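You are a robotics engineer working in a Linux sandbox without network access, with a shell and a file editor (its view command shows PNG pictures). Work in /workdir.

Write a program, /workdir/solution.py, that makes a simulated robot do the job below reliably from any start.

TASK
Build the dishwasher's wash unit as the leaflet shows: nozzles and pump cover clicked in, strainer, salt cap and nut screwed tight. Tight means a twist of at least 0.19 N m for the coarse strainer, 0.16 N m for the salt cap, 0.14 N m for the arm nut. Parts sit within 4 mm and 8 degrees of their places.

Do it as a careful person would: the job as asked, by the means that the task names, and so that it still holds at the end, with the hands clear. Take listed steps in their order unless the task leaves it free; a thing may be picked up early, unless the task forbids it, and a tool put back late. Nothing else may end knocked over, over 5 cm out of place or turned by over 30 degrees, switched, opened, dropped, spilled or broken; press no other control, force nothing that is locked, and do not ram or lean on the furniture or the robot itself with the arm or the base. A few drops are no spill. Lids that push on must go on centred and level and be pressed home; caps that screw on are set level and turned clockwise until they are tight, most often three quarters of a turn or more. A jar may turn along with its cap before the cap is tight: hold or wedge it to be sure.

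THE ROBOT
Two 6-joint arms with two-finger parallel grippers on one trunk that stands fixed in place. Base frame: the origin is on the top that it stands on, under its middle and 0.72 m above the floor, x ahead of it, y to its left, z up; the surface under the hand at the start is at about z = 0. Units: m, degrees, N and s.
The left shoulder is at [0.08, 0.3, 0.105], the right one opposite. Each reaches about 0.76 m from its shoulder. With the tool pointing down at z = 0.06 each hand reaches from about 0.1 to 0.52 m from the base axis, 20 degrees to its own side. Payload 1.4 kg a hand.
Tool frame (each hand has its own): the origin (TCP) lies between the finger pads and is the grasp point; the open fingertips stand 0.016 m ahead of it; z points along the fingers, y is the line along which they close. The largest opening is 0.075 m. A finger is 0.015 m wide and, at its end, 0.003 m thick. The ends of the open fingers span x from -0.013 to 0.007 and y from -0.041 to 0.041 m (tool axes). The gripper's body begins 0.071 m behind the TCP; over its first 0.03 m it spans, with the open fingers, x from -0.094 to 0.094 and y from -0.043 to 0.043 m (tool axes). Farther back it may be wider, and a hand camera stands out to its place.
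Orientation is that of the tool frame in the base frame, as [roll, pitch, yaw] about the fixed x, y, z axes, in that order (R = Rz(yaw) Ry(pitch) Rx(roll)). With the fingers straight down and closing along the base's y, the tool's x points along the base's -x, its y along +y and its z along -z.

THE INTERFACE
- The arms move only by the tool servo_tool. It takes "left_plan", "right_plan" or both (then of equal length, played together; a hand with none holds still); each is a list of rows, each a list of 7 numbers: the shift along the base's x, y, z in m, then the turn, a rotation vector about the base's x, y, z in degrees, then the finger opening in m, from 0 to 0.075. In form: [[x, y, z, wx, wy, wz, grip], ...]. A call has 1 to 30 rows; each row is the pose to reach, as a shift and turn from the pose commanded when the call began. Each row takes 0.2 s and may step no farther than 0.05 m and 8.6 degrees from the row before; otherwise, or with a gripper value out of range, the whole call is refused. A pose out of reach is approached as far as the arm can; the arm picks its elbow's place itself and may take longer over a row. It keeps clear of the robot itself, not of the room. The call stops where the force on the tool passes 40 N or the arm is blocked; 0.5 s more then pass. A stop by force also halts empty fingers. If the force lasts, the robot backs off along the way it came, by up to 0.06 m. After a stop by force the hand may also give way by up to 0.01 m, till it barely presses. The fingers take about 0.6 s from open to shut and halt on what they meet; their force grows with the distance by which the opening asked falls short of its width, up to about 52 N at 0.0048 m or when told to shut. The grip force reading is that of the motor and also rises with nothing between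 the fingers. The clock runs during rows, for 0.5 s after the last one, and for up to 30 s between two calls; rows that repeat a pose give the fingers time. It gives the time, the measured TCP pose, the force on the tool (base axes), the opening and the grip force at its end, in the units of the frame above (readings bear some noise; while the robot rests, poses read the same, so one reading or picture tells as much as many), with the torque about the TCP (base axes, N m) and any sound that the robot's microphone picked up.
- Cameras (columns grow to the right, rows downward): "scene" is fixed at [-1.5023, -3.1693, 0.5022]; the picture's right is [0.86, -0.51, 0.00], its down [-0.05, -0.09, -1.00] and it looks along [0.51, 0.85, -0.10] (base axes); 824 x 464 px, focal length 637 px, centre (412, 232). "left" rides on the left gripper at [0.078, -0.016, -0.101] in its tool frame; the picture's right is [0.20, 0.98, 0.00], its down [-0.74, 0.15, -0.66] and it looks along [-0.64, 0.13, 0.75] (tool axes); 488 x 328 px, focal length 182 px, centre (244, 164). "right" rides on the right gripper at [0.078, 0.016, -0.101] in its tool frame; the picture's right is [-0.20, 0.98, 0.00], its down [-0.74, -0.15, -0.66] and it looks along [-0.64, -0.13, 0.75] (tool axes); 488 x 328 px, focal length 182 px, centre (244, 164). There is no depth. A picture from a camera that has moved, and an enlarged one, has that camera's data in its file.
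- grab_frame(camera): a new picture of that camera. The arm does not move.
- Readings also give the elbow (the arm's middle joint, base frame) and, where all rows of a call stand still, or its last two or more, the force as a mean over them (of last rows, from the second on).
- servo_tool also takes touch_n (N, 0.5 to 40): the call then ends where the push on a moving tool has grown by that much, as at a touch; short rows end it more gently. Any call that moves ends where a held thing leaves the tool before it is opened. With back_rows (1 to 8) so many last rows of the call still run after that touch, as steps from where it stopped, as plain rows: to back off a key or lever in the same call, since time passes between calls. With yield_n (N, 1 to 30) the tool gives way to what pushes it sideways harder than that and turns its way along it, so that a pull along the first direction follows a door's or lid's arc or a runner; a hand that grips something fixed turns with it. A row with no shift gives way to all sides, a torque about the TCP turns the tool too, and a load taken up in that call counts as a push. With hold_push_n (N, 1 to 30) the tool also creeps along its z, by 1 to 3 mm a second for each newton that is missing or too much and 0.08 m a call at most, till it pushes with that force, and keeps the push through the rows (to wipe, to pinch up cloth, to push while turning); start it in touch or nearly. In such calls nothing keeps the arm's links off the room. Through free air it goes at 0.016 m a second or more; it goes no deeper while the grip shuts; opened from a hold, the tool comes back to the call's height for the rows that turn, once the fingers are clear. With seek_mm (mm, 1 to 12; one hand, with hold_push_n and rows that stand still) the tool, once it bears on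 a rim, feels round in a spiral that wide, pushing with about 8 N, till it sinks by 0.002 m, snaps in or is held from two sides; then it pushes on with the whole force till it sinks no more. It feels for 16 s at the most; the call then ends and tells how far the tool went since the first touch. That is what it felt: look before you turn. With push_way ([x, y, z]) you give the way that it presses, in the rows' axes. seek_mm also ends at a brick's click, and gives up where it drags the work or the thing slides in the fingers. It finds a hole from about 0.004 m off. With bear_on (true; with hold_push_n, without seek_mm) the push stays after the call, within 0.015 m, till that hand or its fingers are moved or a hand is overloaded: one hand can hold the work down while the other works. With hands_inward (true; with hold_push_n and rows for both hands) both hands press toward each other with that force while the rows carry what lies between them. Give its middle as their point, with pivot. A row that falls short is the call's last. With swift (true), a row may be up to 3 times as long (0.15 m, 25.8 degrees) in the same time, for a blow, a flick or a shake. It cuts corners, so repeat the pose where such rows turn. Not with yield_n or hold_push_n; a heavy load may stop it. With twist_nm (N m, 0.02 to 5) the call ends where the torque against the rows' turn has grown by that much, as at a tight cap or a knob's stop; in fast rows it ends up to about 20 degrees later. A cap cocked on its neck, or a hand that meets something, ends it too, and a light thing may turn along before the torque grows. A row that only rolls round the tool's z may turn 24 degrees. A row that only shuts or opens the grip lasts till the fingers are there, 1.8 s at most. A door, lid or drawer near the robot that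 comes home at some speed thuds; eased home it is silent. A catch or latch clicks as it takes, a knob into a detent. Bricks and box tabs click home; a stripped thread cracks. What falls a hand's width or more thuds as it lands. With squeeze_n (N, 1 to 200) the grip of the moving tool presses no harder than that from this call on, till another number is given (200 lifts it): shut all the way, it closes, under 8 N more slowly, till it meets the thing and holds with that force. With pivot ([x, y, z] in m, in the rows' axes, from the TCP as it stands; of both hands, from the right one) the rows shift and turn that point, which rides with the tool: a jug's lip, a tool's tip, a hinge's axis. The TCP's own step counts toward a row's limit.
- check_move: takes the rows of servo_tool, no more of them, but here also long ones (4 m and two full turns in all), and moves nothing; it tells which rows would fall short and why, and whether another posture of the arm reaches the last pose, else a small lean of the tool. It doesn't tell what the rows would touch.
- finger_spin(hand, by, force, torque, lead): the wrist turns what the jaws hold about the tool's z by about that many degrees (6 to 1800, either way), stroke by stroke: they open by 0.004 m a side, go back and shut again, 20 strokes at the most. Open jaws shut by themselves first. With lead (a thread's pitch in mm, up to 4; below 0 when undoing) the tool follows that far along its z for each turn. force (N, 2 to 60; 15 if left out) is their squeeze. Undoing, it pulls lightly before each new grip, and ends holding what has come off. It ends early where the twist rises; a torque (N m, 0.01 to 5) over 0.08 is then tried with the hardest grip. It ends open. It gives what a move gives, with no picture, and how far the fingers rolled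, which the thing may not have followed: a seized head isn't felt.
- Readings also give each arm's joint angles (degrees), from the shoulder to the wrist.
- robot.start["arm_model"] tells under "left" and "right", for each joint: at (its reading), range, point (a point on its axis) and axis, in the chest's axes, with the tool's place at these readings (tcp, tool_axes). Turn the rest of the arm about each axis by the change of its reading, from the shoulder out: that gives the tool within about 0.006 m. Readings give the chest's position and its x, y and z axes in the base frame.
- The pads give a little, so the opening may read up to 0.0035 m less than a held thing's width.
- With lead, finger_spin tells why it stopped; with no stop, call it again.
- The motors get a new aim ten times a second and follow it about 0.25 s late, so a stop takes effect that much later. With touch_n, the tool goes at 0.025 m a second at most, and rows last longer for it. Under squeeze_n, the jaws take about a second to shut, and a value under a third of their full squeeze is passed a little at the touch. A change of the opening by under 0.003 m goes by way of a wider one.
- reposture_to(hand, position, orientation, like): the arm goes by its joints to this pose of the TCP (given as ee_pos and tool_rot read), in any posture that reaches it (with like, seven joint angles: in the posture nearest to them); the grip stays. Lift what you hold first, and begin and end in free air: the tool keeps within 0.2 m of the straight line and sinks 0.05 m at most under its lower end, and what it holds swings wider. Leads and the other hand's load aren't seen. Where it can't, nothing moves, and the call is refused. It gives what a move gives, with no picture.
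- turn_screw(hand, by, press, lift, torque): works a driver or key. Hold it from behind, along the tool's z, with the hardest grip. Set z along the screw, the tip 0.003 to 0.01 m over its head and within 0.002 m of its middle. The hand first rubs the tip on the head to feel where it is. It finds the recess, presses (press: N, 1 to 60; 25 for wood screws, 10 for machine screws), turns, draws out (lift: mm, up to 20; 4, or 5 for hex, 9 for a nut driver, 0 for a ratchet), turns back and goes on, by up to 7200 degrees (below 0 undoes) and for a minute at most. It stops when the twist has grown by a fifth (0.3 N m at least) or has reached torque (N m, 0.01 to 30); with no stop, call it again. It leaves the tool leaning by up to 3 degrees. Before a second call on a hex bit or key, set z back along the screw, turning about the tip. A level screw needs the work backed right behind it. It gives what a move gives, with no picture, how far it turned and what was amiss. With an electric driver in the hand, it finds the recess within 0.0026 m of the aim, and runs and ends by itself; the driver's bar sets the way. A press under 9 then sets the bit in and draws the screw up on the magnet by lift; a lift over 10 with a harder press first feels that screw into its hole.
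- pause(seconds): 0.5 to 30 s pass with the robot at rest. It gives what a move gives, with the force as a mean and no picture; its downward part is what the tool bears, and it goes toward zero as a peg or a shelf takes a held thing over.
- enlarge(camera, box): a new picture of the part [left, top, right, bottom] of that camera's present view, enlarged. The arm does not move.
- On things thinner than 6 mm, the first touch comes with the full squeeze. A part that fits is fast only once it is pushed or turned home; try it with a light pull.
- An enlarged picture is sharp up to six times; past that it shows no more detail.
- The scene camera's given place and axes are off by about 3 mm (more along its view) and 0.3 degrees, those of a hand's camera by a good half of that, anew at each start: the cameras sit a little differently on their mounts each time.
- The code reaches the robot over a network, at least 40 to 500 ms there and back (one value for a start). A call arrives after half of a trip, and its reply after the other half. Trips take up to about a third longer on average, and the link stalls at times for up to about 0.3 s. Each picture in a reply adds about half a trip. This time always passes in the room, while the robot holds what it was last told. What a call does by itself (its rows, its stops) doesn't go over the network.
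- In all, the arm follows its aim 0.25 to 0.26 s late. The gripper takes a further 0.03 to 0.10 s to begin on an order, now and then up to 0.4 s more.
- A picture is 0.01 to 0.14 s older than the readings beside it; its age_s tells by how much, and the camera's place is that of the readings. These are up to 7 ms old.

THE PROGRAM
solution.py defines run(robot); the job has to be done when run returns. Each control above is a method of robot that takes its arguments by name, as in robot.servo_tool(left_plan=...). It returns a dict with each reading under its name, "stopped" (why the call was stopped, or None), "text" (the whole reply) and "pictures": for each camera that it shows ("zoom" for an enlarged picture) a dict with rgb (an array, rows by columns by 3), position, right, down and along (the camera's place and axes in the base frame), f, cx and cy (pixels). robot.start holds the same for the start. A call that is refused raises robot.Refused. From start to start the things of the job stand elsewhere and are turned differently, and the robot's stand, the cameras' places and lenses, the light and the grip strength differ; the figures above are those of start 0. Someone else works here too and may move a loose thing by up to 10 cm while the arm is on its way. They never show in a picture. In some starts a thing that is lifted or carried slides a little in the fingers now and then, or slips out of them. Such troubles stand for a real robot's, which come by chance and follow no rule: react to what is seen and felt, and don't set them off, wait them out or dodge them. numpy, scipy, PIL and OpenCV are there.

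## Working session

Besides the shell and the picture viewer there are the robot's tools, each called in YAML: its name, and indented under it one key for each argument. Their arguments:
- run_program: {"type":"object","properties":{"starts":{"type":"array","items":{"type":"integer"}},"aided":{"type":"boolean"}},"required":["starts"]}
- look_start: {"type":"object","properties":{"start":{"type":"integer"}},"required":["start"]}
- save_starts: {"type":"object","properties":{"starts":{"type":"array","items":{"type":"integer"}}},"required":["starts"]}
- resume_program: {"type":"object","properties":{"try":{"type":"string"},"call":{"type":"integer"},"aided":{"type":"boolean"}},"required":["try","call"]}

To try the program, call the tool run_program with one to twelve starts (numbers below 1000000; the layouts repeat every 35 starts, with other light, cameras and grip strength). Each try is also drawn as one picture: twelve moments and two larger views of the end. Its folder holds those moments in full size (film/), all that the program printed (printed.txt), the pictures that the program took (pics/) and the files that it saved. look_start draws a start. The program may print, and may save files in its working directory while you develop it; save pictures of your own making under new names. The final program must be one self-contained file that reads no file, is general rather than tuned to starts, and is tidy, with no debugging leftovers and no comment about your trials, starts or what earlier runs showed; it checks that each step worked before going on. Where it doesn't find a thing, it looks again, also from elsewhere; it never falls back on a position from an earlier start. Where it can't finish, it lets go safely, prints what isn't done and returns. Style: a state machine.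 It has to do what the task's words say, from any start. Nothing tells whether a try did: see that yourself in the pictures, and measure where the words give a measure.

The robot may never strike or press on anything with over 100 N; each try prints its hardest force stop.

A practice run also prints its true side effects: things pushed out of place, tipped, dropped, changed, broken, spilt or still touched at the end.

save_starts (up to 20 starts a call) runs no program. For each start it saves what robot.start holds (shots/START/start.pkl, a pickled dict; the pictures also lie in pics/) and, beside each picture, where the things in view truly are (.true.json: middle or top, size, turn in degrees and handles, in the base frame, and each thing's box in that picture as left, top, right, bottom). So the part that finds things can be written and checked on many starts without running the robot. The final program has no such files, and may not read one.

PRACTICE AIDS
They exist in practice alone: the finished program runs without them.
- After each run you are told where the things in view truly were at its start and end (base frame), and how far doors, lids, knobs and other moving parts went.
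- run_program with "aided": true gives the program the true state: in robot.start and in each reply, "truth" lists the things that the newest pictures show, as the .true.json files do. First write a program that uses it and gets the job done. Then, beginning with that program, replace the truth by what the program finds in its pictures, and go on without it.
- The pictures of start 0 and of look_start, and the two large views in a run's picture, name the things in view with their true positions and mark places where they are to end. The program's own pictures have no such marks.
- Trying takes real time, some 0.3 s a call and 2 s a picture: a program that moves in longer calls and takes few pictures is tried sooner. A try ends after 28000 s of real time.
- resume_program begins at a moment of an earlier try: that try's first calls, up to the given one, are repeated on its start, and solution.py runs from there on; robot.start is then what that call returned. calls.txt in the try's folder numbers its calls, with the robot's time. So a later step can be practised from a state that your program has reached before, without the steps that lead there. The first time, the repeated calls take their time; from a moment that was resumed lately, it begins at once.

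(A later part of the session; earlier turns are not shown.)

```bash
cd /workdir && dev/lg 035_start11 640 705; echo; grep -E " plan |BACK|check|TROUBLE" runs/035_start11/log.txt | awk -F'|' '$1>600' | grep -v recheck | cut -c1-110 | awk '/BACK/{printf "B";next}{print}'
```

```text
640|1139 close [-0.1 -0.   0.2] F 0.10
641|1141 shut 13.50 37.50
643|1143 held 0.81 0.81 [ 0.4  0.1  1.  -0.8  0.2  0. ]
644|1143 carry cost 2.6 heading 37.50 -262.50
648|1148 seat 0.89 [-1.4 -0.5 -0.5] yaw -0.6
649|1148 held 0.84 0.82 [ 0.2  0.1 -0.2  0.2  0.5  0. ]
651|1152 near [-0.2  0.1] 110.04 F 0.50
652|1154 lower 100.30 [ 0.6 -1. ] 100.96 F 1.20 
653|1155 press [ 0.6 -0.9] 99.07 F 2.84
654|1157 press [ 0.7 -0.9] 97.76 F 3.29
655|1158 press [ 0.2 -1.2] 96.95 F 5.34
656|1160 press [ 0.5 -0.7] 95.46 F 6.04
657|1161 press [ 0.6 -0.9] 94.70 F 7.47
658|1163 press [ 0.8 -0.8] 93.28 F 9.53
659|1164 press [ 0.4 -1.1] 91.88 F 9.50
660|1166 press [ 1.2 -0.7] 91.08 F 11.90
661|1167 press [ 0.9 -0.8] 90.35 F 14.23
662|1168 eased [-1.1 -0.6] 98.67 F -0.20
663|1170 pull 6.49 F -3.10
666|1174 BACK OFF 1
669|1175 seat 0.91 [ 0.3  0.5 -0.6] yaw 1.1
670|1175 held 0.80 0.82 [ 0.2 -0.  -0.1 -0.1 -0.  -0. ]
673|1181 near [ 0.2 -0.7] 107.95 F 0.10
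674|1182 lower 100.30 [-0.3 -0.3] 100.83 F 0.70 
675|1184 press [-0.4 -0.3] 99.96 F 1.74
676|1185 press [ 0.1 -0.3] 98.78 F 3.96
677|1187 press [ 0.2 -0.6] 98.17 F 5.39
678|1188 press [ 0.9 -0.8] 97.45 F 7.03
679|1190 press [ 3.  -3.1] 94.50 F 7.96
680|1191 press [ 2.9 -3.1] 93.39 F 9.07
681|1193 press [ 2.8 -2.9] 91.70 F 10.04
682|1194 press [ 2.3 -2.8] 91.03 F 11.33
683|1196 press [ 2.1 -3.3] 90.21 F 14.51
684|1197 press [ 1.7 -2.7] 89.51 F 16.31
685|1199 eased [-0.1 -2.3] 99.26 F -0.90
686|1200 pull 6.32 F -2.40
689|1204 BACK OFF 2
692|1205 seat 0.91 [ 0.7  0.7 -0.7] yaw 2.2
693|1205 held 0.81 0.79 [ 0.  -0.  -0.  -0.1 -0.  -0. ]
695|1210 near [0.  0.4] 109.35 F 0.10
696|1211 lower 100.30 [-0.1 -1.2] 100.23 F 1.20 
697|1213 press [ 0.6 -0.8] 98.03 F 3.76
698|1214 press [ 0.8 -0.6] 97.17 F 4.95
699|1216 press [ 0.8 -1. ] 96.64 F 6.02
700|1217 press [ 0.7 -1.3] 95.14 F 7.32
701|1218 press [ 1.3 -0.9] 93.97 F 8.41
702|1220 press [ 1.1 -0.9] 92.57 F 9.25
703|1221 press [ 1.  -1.2] 91.46 F 11.53
704|1223 press [ 1.  -1.2] 90.88 F 12.71
705|1224 press [ 0.8 -1.2] 89.99 F 14.78

607|1068 check arm nut 0.64 [0.2 1.  0.3] tilt 0.8 TRUE [279. -41. 121.] y37 t0
607|1068 plan spray nozzle right cost 0.6 lean 10 hole 86 rest None at [ 148.7 -153.8   11.1]
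634|1115 check spray nozzle 0.72 [ 0.9  0.8 -0.7] tilt 2.3 TRUE [ 271. -127.  109.] y-44 t1
634|1115 plan spray nozzle left cost 0.5 lean 10 hole -124 rest None at [156.  -49.5  11. ]
BBBBBBB814|1372 plan spray nozzle left cost 0.5 lean 10 hole -124 rest None at [356.7 267.8  17.7]
846|1415 check spray nozzle 0.64 [ 0.5 -0.6 -0.7] tilt 0.3 TRUE [278.  83. 110.] y56 t1
846|1415 plan spray nozzle right cost 1.6 lean 35 hole -86 rest None at [ 520.3 -344.5   11. ]
B917|1518 check spray nozzle 0.75 [0.4 1.1 3.4] tilt 0.5 TRUE [274.  45. 113.] y50 t2
917|1518 TROUBLE check failed spray nozzle 0.75 [0.4 1.1 3.4] 0.54
917|1518 plan spray nozzle left cost 0.8 lean 10 hole -86 rest None at [271.2  44.5 112.8]
BBBBBB1070|1733 plan spray nozzle left cost 0.5 lean 10 hole -86 rest None at [356.2 268.   17.8]
B1125|1804 check spray nozzle 0.67 [ 0.7 -1.   0.2] tilt 2.1 TRUE [269.  46. 110.] y34 t3
1125|1804 plan spray nozzle right cost 0.7 lean 10 hole 124 rest None at [ 238.4 -317.2   31. ]
1129|1817 plan spray nozzle right cost 0.8 lean -20 hole 124 rest None at [ 322.2 -484.    11. ]
BBBBBBB1323|2088 plan spray nozzle right cost 0.8 lean -20 hole 124 rest None at [ 320.6 -482.8   12.8]
BB1405|2201 check spray nozzle 0.59 [-0.2 -0.1  1.1] tilt 0.5 TRUE [ 289. -164.  111.] y167 t1
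1405|2201 plan spray nozzle right cost 1.0 lean -15 hole -48 rest None at [ 157.6 -245.7   11.1]
1447|2265 check spray nozzle 0.66 [-0.6 -0.6 -0.1] tilt 1.1 TRUE [274.   7. 111.] y-107 t1
1447|2265 plan spray nozzle right cost 1.7 lean -10 hole 48 rest None at [ 241.9 -318.5   21.7]
1488|2315 check spray nozzle 0.65 [-0.1  1.  -1.1] tilt 0.4 TRUE [283. -88. 109.] y176 t0
1488|2315 plan drive nozzle right cost 0.7 lean 15 hole 162 rest None at [ 467.9 -295.9   11.6]
BB1572|2428 check drive nozzle 0.78 [-0.3  0.3  2.2] tilt 2.4 TRUE [ 294. -202.  111.] y28 t3
1572|2428 plan drive nozzle left cost 1.8 lean -20 hole -162 rest None at [ 263.4 -201.2   11.2]
1586|2456 plan drive nozzle left cost 1.3 lean -20 hole -162 rest None at [ 261.9 -202.9   11.2]
1595|2476 plan drive nozzle left cost 1.3 lean -20 hole -162 rest None at [ 262.4 -201.6   11.1]
1604|2495 plan drive nozzle left cost 1.5 lean -20 hole -162 rest None at [ 262.8 -201.5   11.1]
1613|2515 plan drive nozzle left cost 1.5 lean -15 hole -162 rest None at [ 262.2 -201.6   11.1]
1624|2539 plan drive nozzle left cost 1.8 lean -15 hole -162 rest None at [ 261.2 -202.9   11.2]
1635|2562 plan drive nozzle left cost 1.4 lean -20 hole -162 rest None at [ 260.8 -202.3   11.2]
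```

```bash
cd /workdir; wc src/*.py; ls; ls dev
```

```text
   102    376   2516 src/a_base.py
   144    959   6391 src/b_arm.py
   253   1793  12428 src/c_shapes.py
   167   1113   8708 src/d_vision.py
   107    803   5529 src/e_plan.py
   214   1217  10502 src/f_hand.py
   237   1784  12862 src/g_find.py
   353   2233  19691 src/h_bench.py
   219   1494  11694 src/i_grasps.py
   485   2335  22339 src/j_job.py
  2281  14107 112660 total
dev
pics
runs
shots
solution.py
src
start0
G.pkl
arm0.py
bun.py
dev1.py
dev2.py
dv.py
e1.py
e2.py
e3.py
e4.py
e5.py
e6.py
e7.py
e8.py
ed.py
f1.py
geo.py
hook.py
k1.py
k2.py
kin.py
lay.py
layouts.pkl
laytxt.py
lg
lib0.py
mk.sh
mos.py
mx.sh
off.py
oldcal0.pkl
oldcal1.pkl
p1.py
p2.py
p3.py
p4.py
p5.py
pl.pkl
pl.py
pl2.pkl
s1.py
s2.py
sim.py
t.py
t2.py
tab.py
tab2.py
v.py
vis0.py
x0.py
x1.py
```

```bash
cd /workdir; cat src/j_job.py
```

```text
# ---------------------------------------------------------------- the job

SQUEEZE, FULL_SQUEEZE = 42, 200
TIGHT, FIRM = .5, .35  # N m: the twist aimed at, and the least that is accepted
PROBES = [(0, 0, 0), (1.5, 0, 0), (-1.5, 0, 0), (0, 1.5, 0), (0, -1.5, 0), (3, 0, 0), (-3, 0, 0)]  # in the tool's frame
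WIGGLE = rot(2, np.arange(0, 720, 45)) @ [3, 0, 0]
PATIENCE = 14  # plans and recoveries for one part

State = Enum('State', 'FIND_PLATE CALIBRATE SURVEY NEXT LOCATE PLAN TURN_ARM APPROACH GRIP SET_DOWN CARRY LINE_UP '
                      'INSERT PRESS ENGAGE RELEASE SCREW CHECK ALIGN RECOVER GIVE_UP PARK DONE')


class Job:
    """The state machine. Each state is the method of that name, and returns the state that follows."""

    def __init__(self, robot):
        self.bench = Bench(robot)
        self.planner = Planner(self.bench)
        self.hand, self.task, self.trouble = self.bench.hands[0], None, None
        self.pictures, self.patience, self.last_seen = [], PATIENCE, None
        self.seat, self.sweep, self.probes, self.clicks, self.wanted_yaw = None, 0., 0, 0, None

    def run(self):
        state = State.FIND_PLATE
        state = resumed(self, state)  #dbg
        while state is not State.DONE:
            entered(self, state)  #dbg
            try:
                state = getattr(self, state.name.lower())()
            except Trouble as trouble:
                self.trouble = trouble
                log('TROUBLE', state.name, trouble)  #dbg
                state = {State.GIVE_UP: State.PARK, State.PARK: State.DONE}.get(state, State.RECOVER)
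        undone = [kind.name for kind in LEAFLET[len(self.bench.built):]]
        print(f"Not done: {', '.join(undone)} ({self.trouble})." if undone else 'The wash unit is built.')

    @property
    def kind(self):
        return LEAFLET[len(self.bench.built)]

    def lose(self, part):
        self.last_seen = part.middle
        self.bench.loose = [other for other in self.bench.loose if other is not part]

    # -- finding

    def find_plate(self):
        for hand in self.bench.hands:
            self.bench.park(hand)
        self.bench.find_plate(self.bench.hands)
        return State.CALIBRATE

    def calibrate(self):
        shown = [self.bench.calibrate(hand) for hand in self.bench.hands]
        if not any(shown):
            raise Astray('the sump plate is not where it was')
        self.pictures = [] if self.bench.built else shown[0] + shown[1]
        return State.SURVEY if self.bench.patch is None else State.NEXT

    def survey(self):
        self.bench.survey(self.pictures + self.bench.look_round())
        self.pictures = []
        return State.NEXT

    def next(self):
        self.patience -= 1
        if len(self.bench.built) == len(LEAFLET):
            return State.ALIGN if self.patience > PATIENCE - 5 else State.PARK
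        if self.patience < 0:
            return State.GIVE_UP
        if self.hand.load:
            return State.CARRY if self.task.rest is None else State.SET_DOWN
        if self.last_seen is not None:
            return State.LOCATE
        if not any(part.kind is self.kind for part in self.bench.loose):
            self.trouble, self.patience = f'no {self.kind.name} is to be found', self.patience - 3
            return State.SURVEY
        return State.PLAN

    def locate(self):
        point, self.last_seen = self.last_seen, None
        self.bench.search_near(self.hand, point, self.kind)
        return State.NEXT

    def plan(self):
        self.task = self.planner.plan(self.kind)
        self.hand = self.task.hand
        log('plan', self.kind.name, self.hand.name, 'cost %.1f' % self.task.cost, 'lean %.0f' % (angle(self.task.grip[:3, 2], -UP) * np.sign(self.task.grip[0, 2])), 'hole', self.task.hole, 'rest', None if self.task.rest is None else self.task.rest[:3, 3], 'at', self.task.part.middle)  #dbg
        if self.task.cost >= UNFIT:
            self.lose(self.task.part)
            raise Trouble(f'the {self.kind.name} is out of reach')
        if self.kind in HOLES and self.task.cost > REGRASP and self.wanted_yaw is None:
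            self.wanted_yaw = self.planner.better_yaw(self.task)
            if self.wanted_yaw is not None:
                return State.TURN_ARM
        return State.APPROACH

    # -- picking up and putting down

    def hover_at(self, rest, grip):
        """Takes the hand over a part's pose, from the best side that the robot allows; the pose as of that side."""
        hand, part = self.hand, self.task.part
        poses, costs = (table[0] for table in self.planner.picking(hand, part, rest, grip[None]))
        order = [k for k in np.argsort(costs)[:12] if costs[k] < min(costs.min() + 10, UNFIT)]
        if not order:
            raise Trouble(f'the place of the {part.kind.name} is out of reach')
        best = order[self.bench.first_allowed(hand, [[hovering(poses[k]), poses[k]] for k in order], part.kind.gape)]
        self.bench.go(hand, hovering(poses[best]), None if hand.load else part.kind.gape)
        return poses[best] @ inv(grip)

    def approach(self):
        part = self.task.part
        part.pose = self.hover_at(part.pose, self.task.grip)
        seen = self.bench.recheck(self.hand, part)
        log('recheck', seen.trust, seen.middle - part.middle, 'tilt %.0f' % angle(seen.pose[:3, 2], UP), truth(self, part))  #dbg
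        if seen.trust < (.55 if part.kind is WASH_ARM else LIKELY):
            self.lose(part)
            return State.NEXT
        old, new = part.pose[:3, 2], seen.pose[:3, 2]
        new = -new if part.kind.two_ended and old @ new < 0 else new
        changed = norm(seen.middle - part.middle) > 9 or angle(old, new) > 12
        R = seen.pose[:3, :3] if part.kind is WASH_ARM else swing(old, new) @ part.pose[:3, :3]
        part.pose = pose(seen.middle, R) @ pose(-part.kind.middle)
        return State.NEXT if changed else State.GRIP

    def close_on(self, T, squeeze):
        """Slides the open hand down to T and shuts it."""
        hand = self.hand
        near = between(T, hovering(T), 2)[0]
        if hand.tool[2, 3] > near[2, 3]:
            hand.follow([near])
            hand.settle(near, 1, 2)
        hand.follow([T], step=6)
        hand.settle(T, 1, 1)
        log('close', (hand.tool - T)[:3, 3], 'F', hand.push)  #dbg
        if norm((hand.tool - T)[:3, 3]) > 4.5:
            raise Trouble('the fingers met something on their way down')
        hand.shut(squeeze)

    def grip(self):
        hand, part, kind = self.hand, self.task.part, self.kind
        T = part.pose @ self.task.grip
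        self.close_on(T, SQUEEZE)
        log('shut', hand.opening, hand.reading('finger_force'))  #dbg
        if not hand.grips(kind):
            raise Trouble(f'the fingers missed the {kind.name}')
        hand.load, hand.held = part, pose((inv(hand.tool) @ T)[:3, 3] * [1, 0, 1]) @ inv(self.task.grip)
        if kind.fastens and self.at_seat():
            self.seat = pose(part.pose[:3, 3] * [1, 1, 0] + UP * kind.home, part.pose[:3, :3])
            if self.fast():
                return State.PRESS if kind.clicks else State.RELEASE
        self.lift()
        if self.bench.look_at_load(hand) < .3:
            self.task.rest = part.pose
        self.probes = 0
        return State.CARRY if self.task.rest is None else State.SET_DOWN

    def at_seat(self):
        """Whether the part in hand stands at one of the seats for it; that one is then its own."""
        holes = self.bench.free_holes(self.kind)
        apart = [norm((self.hand.carried - self.bench.seat(self.kind, hole))[:2, 3]) for hole in holes]
        if min(apart) < 12:
            self.task.hole = holes[np.argmin(apart)]
        return min(apart) < 12

    def lift(self):
        """Raises the hand, and what it holds clear of its seat."""
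        hand, height = self.hand, HOVER
        if hand.load and self.at_seat():
            height = max(self.kind.mouth + OVER_MOUTH - hand.carried[2, 3], 5)
        hand.follow([hand.raised(hand.tool, hand.tool[2, 3] + height)], step=10)

    def set_down(self):
        hand, part = self.hand, self.task.part
        if self.planner.picking(hand, part, self.task.rest, inv(hand.held)[None])[1].min() > HOPELESS:
            self.task.rest = self.planner.any_rest(hand)
        rest = self.hover_at(self.task.rest, inv(hand.held))
        self.bench.look_at_load(hand)
        T = rest @ inv(hand.held)
        hand.follow([pose(7 * UP) @ T], step=12)
        hand.settle(pose(5 * UP) @ T, 1)
        for depth in 3, 6:
            hand.follow([pose(-depth * UP) @ T], step=2, hold=1)
            if (hand.tool - T)[2, 3] > 2.5 - depth:
                break
        log('set down', (hand.tool - T)[:3, 3], 'F', hand.push)  #dbg
        hand.relax(hand.tool)
        part.pose = hand.carried
        self.let_go()
        return State.NEXT

    def let_go(self):
        self.hand.open(self.kind.gape)
        self.hand.follow([hovering(self.hand.tool)], step=10)

    # -- fitting

    def holding_at(self, foot):
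        """The tool pose that holds the part in line with its seat, its foot at this height over the plate's."""
        return pose(UP * (foot - self.kind.home)) @ self.seat @ inv(self.hand.held)

    @property
    def foot(self):
        return (self.hand.carried - self.seat)[2, 3] + self.kind.home

    def carry(self):
        hand, kind = self.hand, self.kind
        seat = self.bench.seat(kind, self.task.hole)
        costs = self.planner.seating(hand, hand.load, seat, inv(hand.held)[None])[0]
        if costs.min() > max(self.task.cost + 15, 30):
            self.task.rest = self.planner.any_rest(hand)
            return State.SET_DOWN
        last, first = stroke_range(costs)
        headings = np.arange(first, last - 1, -STEP) if kind.torque else HEADINGS[np.argsort(costs)[:8]]
        choices = [spun(seat, heading) @ inv(hand.held) for heading in headings[:12]]
        over = pose(UP * (kind.mouth + OVER_MOUTH - kind.home))
        heading = headings[self.bench.first_allowed(hand, [[over @ T, T] for T in choices], kind.gape)]
        self.seat, self.sweep = spun(seat, heading), min(heading - last, 165)
        log('carry', 'cost %.1f' % costs.min(), 'heading', heading, self.sweep)  #dbg
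        self.bench.go(hand, self.holding_at(kind.mouth + OVER_MOUTH + 4))
        return State.LINE_UP

    def line_up(self):
        hand, kind = self.hand, self.kind
        for _ in range(4):
            hand.settle(self.holding_at(kind.mouth + OVER_MOUTH), 2.5, 1)
            self.seat[:3, 3] = self.bench.sight_seat(hand, hand.load, self.task.hole)[:3, 3]
            found = self.bench.look_at_load(hand)
            if found < .3 or angle(hand.carried[:3, 2], UP) > 10:
                self.task.rest = None if found > .3 else self.planner.any_rest(hand)
                return State.NEXT
            if norm((hand.carried - self.seat)[:2, 3]) < 6 and angle(hand.carried[:3, 2], UP) < 4:
                self.seat[:2, 3] += (hand.tool[:3, :3] @ PROBES[self.probes])[:2]
                log('sight', unit(self.seat[:3, 3] + UP * (kind.mouth - kind.home) - place(hand.tool, MOUNT[hand.name][:3, 3])) * 100)  #dbg
                return State.INSERT
        raise Trouble(f'the {kind.name} cannot be lined up')

    def lower(self, foot, enough):
        """Lowers the part's foot toward a height, with a wiggle if it sticks; whether it sank far enough."""
        T = self.holding_at(foot)
        for poses in [T], [T, *pose(WIGGLE) @ T, T]:
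            self.hand.follow(poses, step=3.5, hold=1)
            log('lower', foot, (self.hand.carried - self.seat)[:2, 3], self.foot, 'F', self.hand.push, 'wiggled' * (len(poses) > 1))  #dbg
            if self.foot < enough:
                return True
        return False

    def insert(self):
        hand, kind = self.hand, self.kind
        hand.follow([self.holding_at(kind.mouth + 5)])
        hand.settle(self.holding_at(kind.mouth + 2.5))
        log('near', (hand.carried - self.seat)[:2, 3], self.foot, 'F', hand.push)  #dbg
        self.clicks, end = self.bench.link.clicks, kind.home + kind.pitch * kind.turns + kind.drop
        if not self.lower(max(kind.mouth - 6, end - 4), max(kind.mouth - 2.5, end + 3)):
            return self.back_off()
        if kind.clicks:
            return State.PRESS
        for foot in np.linspace(kind.mouth - 6, end - 2, 2 + int(kind.mouth - end) // 30)[1:] if self.foot > end + 1 else ():
            if not self.lower(foot, foot + 5):
                return self.back_off()
        if kind.torque:
            return State.ENGAGE
        hand.relax(hand.tool)
        return State.RELEASE

    def back_off(self):
        """Lifts a part that did not go in, to try again a little aside."""
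        self.hand.relax(self.hand.tool)
        self.hand.follow([self.holding_at(self.kind.mouth + OVER_MOUTH)], step=6)
        self.probes += 1
        log('BACK OFF', self.probes)  #dbg
        if self.probes < len(PROBES):
            return State.LINE_UP
        self.task.rest = self.planner.any_rest(self.hand)
        return State.SET_DOWN

    def fast(self):
        """Whether the part stays down under a light pull."""
        foot = self.foot
        self.hand.strain = np.zeros(6)
        self.hand.follow([self.holding_at(foot + 9)], step=3, hold=1)
        risen = self.foot - foot
        log('pull', risen, 'F', self.hand.push)  #dbg
        self.hand.relax(self.holding_at(foot))
        return risen < 4.5

    def press(self):
        hand, kind, push = self.hand, self.kind, self.hand.push
        for _ in range(16):
            if self.bench.link.clicks > self.clicks or hand.push - push > 13 + self.probes or self.foot < kind.home - 26:
                break
            hand.follow([self.holding_at(self.foot - 4)], hold=2)
            log('press', (hand.carried - self.seat)[:2, 3], self.foot, 'F', hand.push)  #dbg
        hand.relax(self.holding_at(kind.home))
        log('eased', (hand.carried - self.seat)[:2, 3], self.foot, 'F', hand.push)  #dbg
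        return State.RELEASE if self.bench.link.clicks > self.clicks or self.fast() else self.back_off()

    def release(self):
        hand, part = self.hand, self.task.part
        part.pose = pose(self.seat[:3, 3] + UP * (self.foot - self.kind.home) * bool(self.kind.torque), hand.carried[:3, :3])
        if part.kind is WASH_ARM:
            self.bench.arm_yaw = bearing(part.pose[:, 0]) - bearing(self.bench.calibration.plate()[:, 0])
        self.let_go()
        return State.SCREW if part.kind.torque else State.CHECK

    def check(self):
        part = self.task.part
        seat, seen = self.bench.sight_seated(self.hand, part, self.task.hole)
        off, tilt = (seen.pose - seat)[:3, 3], angle(seen.pose[:3, 2], UP)
        log('check', part.kind.name, seen.trust, off, 'tilt %.1f' % tilt, truth(self, part))  #dbg
        doubt = np.clip(2 / norm(unit(seen.eye - seen.middle)[:2]), 3, 6)  # a steep view tells little of heights
        if seen.trust > .3 and norm(off[:2]) < 3 and off[2] < doubt and tilt < 6:
            return self.accept()
        log('TROUBLE', 'check failed', part.kind.name, seen.trust, off, tilt)  #dbg
        if seen.trust > .3:
            part.pose = seen.pose
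        elif not part.kind.fastens:
            self.lose(part)
        return State.NEXT

    def accept(self):
        self.bench.loose.remove(self.task.part)
        self.bench.built.append((self.kind, self.task.hole))
        self.bench.calibration.jolt_plate((.4, .4, .2))
        self.patience, self.wanted_yaw = PATIENCE, None
        for hand in self.bench.hands:
            hand.setbacks = []
        return State.NEXT

    # -- screwing

    @property
    def twist(self):
        return self.hand.reading('ft_torque')[2]

    def tighten(self):
        """Winds on in small steps from where the twist rose; whether the part proved tight."""
        hand, axis = self.hand, self.seat[:3, 3]
        for _ in range(7):
            hand.follow([about(axis, rot(2, -2.5)) @ hand.tool], hold=2)
            log('twist', self.twist)  #dbg
            if self.twist > TIGHT:
                break
        tight = self.twist > FIRM
        hand.relax(hand.tool)
        log('eased', self.twist)  #dbg
        return tight

    def stroke(self, start, grip, sweep):
        """Turns the gripped part clockwise from a pose; by how far, and whether it is tight."""
        hand, turned = self.hand, 0.
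        for _ in range(4):
            angles = np.arange(turned + STEP, sweep + 1, STEP)
            if not len(angles):
                break
            poses = pose(-UP * (1 + angles[:, None] * self.kind.pitch / 360)) @ spun(start, -angles) @ grip
            stopped = hand.follow(poses, hold=2, twist_nm=.25)
            tight = stopped and self.tighten()
            turned = wrap(bearing(start[:, 0]) - bearing((hand.tool @ inv(grip))[:, 0]) - 90) + 90
            log('stroke', turned, tight, 'T', self.twist, 'F', hand.push, truth(self, self.task.part))  #dbg
            if tight or not stopped:
                return turned, tight
        return turned, False

    def engage(self):
        hand = self.hand
        start = pose(UP * (self.foot - self.kind.home)) @ self.seat
        turned, _ = self.stroke(start, inv(hand.held), self.sweep)
        self.seat = spun(self.seat, -turned)
        hand.relax(hand.tool)
        if turned < 45 or self.fast():
            return State.RELEASE
        self.seat = spun(self.seat, turned)
        return self.back_off()

    def screw(self):
        part, kind = self.task.part, self.kind
        cost, hand, grip, first, last = self.planner.screwing(part)
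        log('screwing', hand.name, cost, first, last, 'lean %.0f' % angle(grip[:3, 2], -UP))  #dbg
        self.hand, headings = hand, np.arange(first, first - (first - last) / 2, -STEP)
        poses = spun(pose(part.pose[:3, 3]), headings) @ grip
        best = self.bench.first_allowed(hand, [[hovering(T), T] for T in poses], kind.gape)
        first = headings[best]
        self.bench.go(hand, hovering(poses[best]), kind.gape)
        seat, seen = self.bench.sight_seated(hand, part, self.task.hole, part.pose[2, 3] - kind.home)
        self.seat = pose(seat[:3, 3])
        rise, total, proofs = np.clip((seen.pose - seat)[2, 3], 0, kind.mouth - kind.home), 0, 0
        log('on thread', seen.trust, rise)  #dbg
        while proofs < 2:
            if seen.trust < .3 or total > 360 * kind.turns + 540:
                self.lose(part)
                raise Trouble(f'the {kind.name} does not come tight')
            start = spun(pose(UP * rise) @ self.seat, first)
            self.close_on(start @ grip, FULL_SQUEEZE)
            if not hand.grips(kind):
                raise Trouble(f'the fingers missed the {kind.name}')
            turned, tight = self.stroke(start, grip, first - last)
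            total, rise = total + max(turned, 20), max(rise - turned * kind.pitch / 360, 0)
            proofs = tight * (1 + proofs * (turned < 30))
            part.pose = pose(UP * rise) @ self.seat
            hand.relax(hand.tool)
            if proofs < 2:
                hand.open(kind.gape)
                back = np.linspace(first - turned, first, 2 + int(abs(turned) / STEP))[1:]
                hand.follow(spun(pose(UP * (rise + .5)) @ self.seat, back) @ grip)
        part.pose = self.seat
        self.bench.calibration.jolt_plate((4, 4, 2.5))
        self.let_go()
        return State.CHECK

    # -- the wash arm on its spindle

    def turn_arm(self):
        bench = self.bench
        cost, self.hand, poses = self.planner.turning(self.wanted_yaw)
        log('turning', self.hand.name, cost, bench.arm_yaw, self.wanted_yaw, len(poses))  #dbg
        if cost > HOPELESS:
            return State.NEXT
        hand, yaw = self.hand, bench.arm_yaw
        bench.go(hand, hovering(poses[0]), WASH_ARM.gape)
        picture = hand.snap()
        picture.cover([solid for part in bench.fitted() if part.pose[2, 3] > WASH_ARM.home for solid in part.pieces()])
        T, found = bench.sight_arm([picture])
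        log('arm', found, bench.arm_yaw)  #dbg
        if found < .45:
            raise Astray('the wash arm is not where it was')
        if abs(bench.arm_yaw - yaw) > 2:
            return State.TURN_ARM
        hub = T[:3, 3]
        poses = about(hub, rot(2, bench.arm_yaw - yaw)) @ pose(hub - bench.seat(WASH_ARM)[:3, 3]) @ poses
        self.close_on(poses[0], 20)
        start = hand.tool
        try:
            hand.follow(poses[1:], step=14, hold=2)
        finally:
            bench.arm_yaw += wrap(turn_of(hand.tool[:3, :3] @ start[:3, :3].T)[2])
        hand.relax(hand.tool)
        hand.open(WASH_ARM.gape)
        hand.follow([hovering(hand.tool)], step=10)
        self.patience -= 1
        return State.TURN_ARM if abs(bench.arm_yaw - self.wanted_yaw) > 6 and self.patience > 6 else State.NEXT

    def align(self):
        """Leaves the wash arm along the plate, as the leaflet shows it, if it can spin there."""
        yaws = self.planner.free_yaws()
        yaw = yaws[(abs(wrap(yaws, 180)) + abs(yaws - self.bench.arm_yaw) / 100).argmin()]
        if abs(wrap(yaw, 180)) > 6 or abs(wrap(self.bench.arm_yaw, 180)) < 4:
            return State.PARK
        self.wanted_yaw = yaw - wrap(yaw, 180)
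        return State.TURN_ARM

    # -- mishaps and the end

    def recover(self):
        hand = self.hand
        self.patience -= 1
        if self.patience < 0:
            return State.GIVE_UP
        if hand.load and not hand.grips(hand.load.kind):
            hand.load.pose = hand.carried
            self.lose(hand.load)
            hand.open(FULL_OPENING)
        else:
            hand.setbacks.append(hand.tool)
            if not hand.load and hand.jaws == 0:
                hand.relax(hand.tool)
                hand.open(min(hand.opening + 20, FULL_OPENING))
        self.lift()
        return State.FIND_PLATE if isinstance(self.trouble, Astray) or self.bench.patch is None else State.NEXT

    def give_up(self):
        if self.hand.load:
            self.task.rest = self.planner.any_rest(self.hand)
            self.set_down()
        return State.PARK

    def park(self):
        for hand in self.bench.hands:
            self.bench.park(hand)
        return State.DONE


def run(robot):
    cv2.setNumThreads(1)
    Job(robot).run()
```

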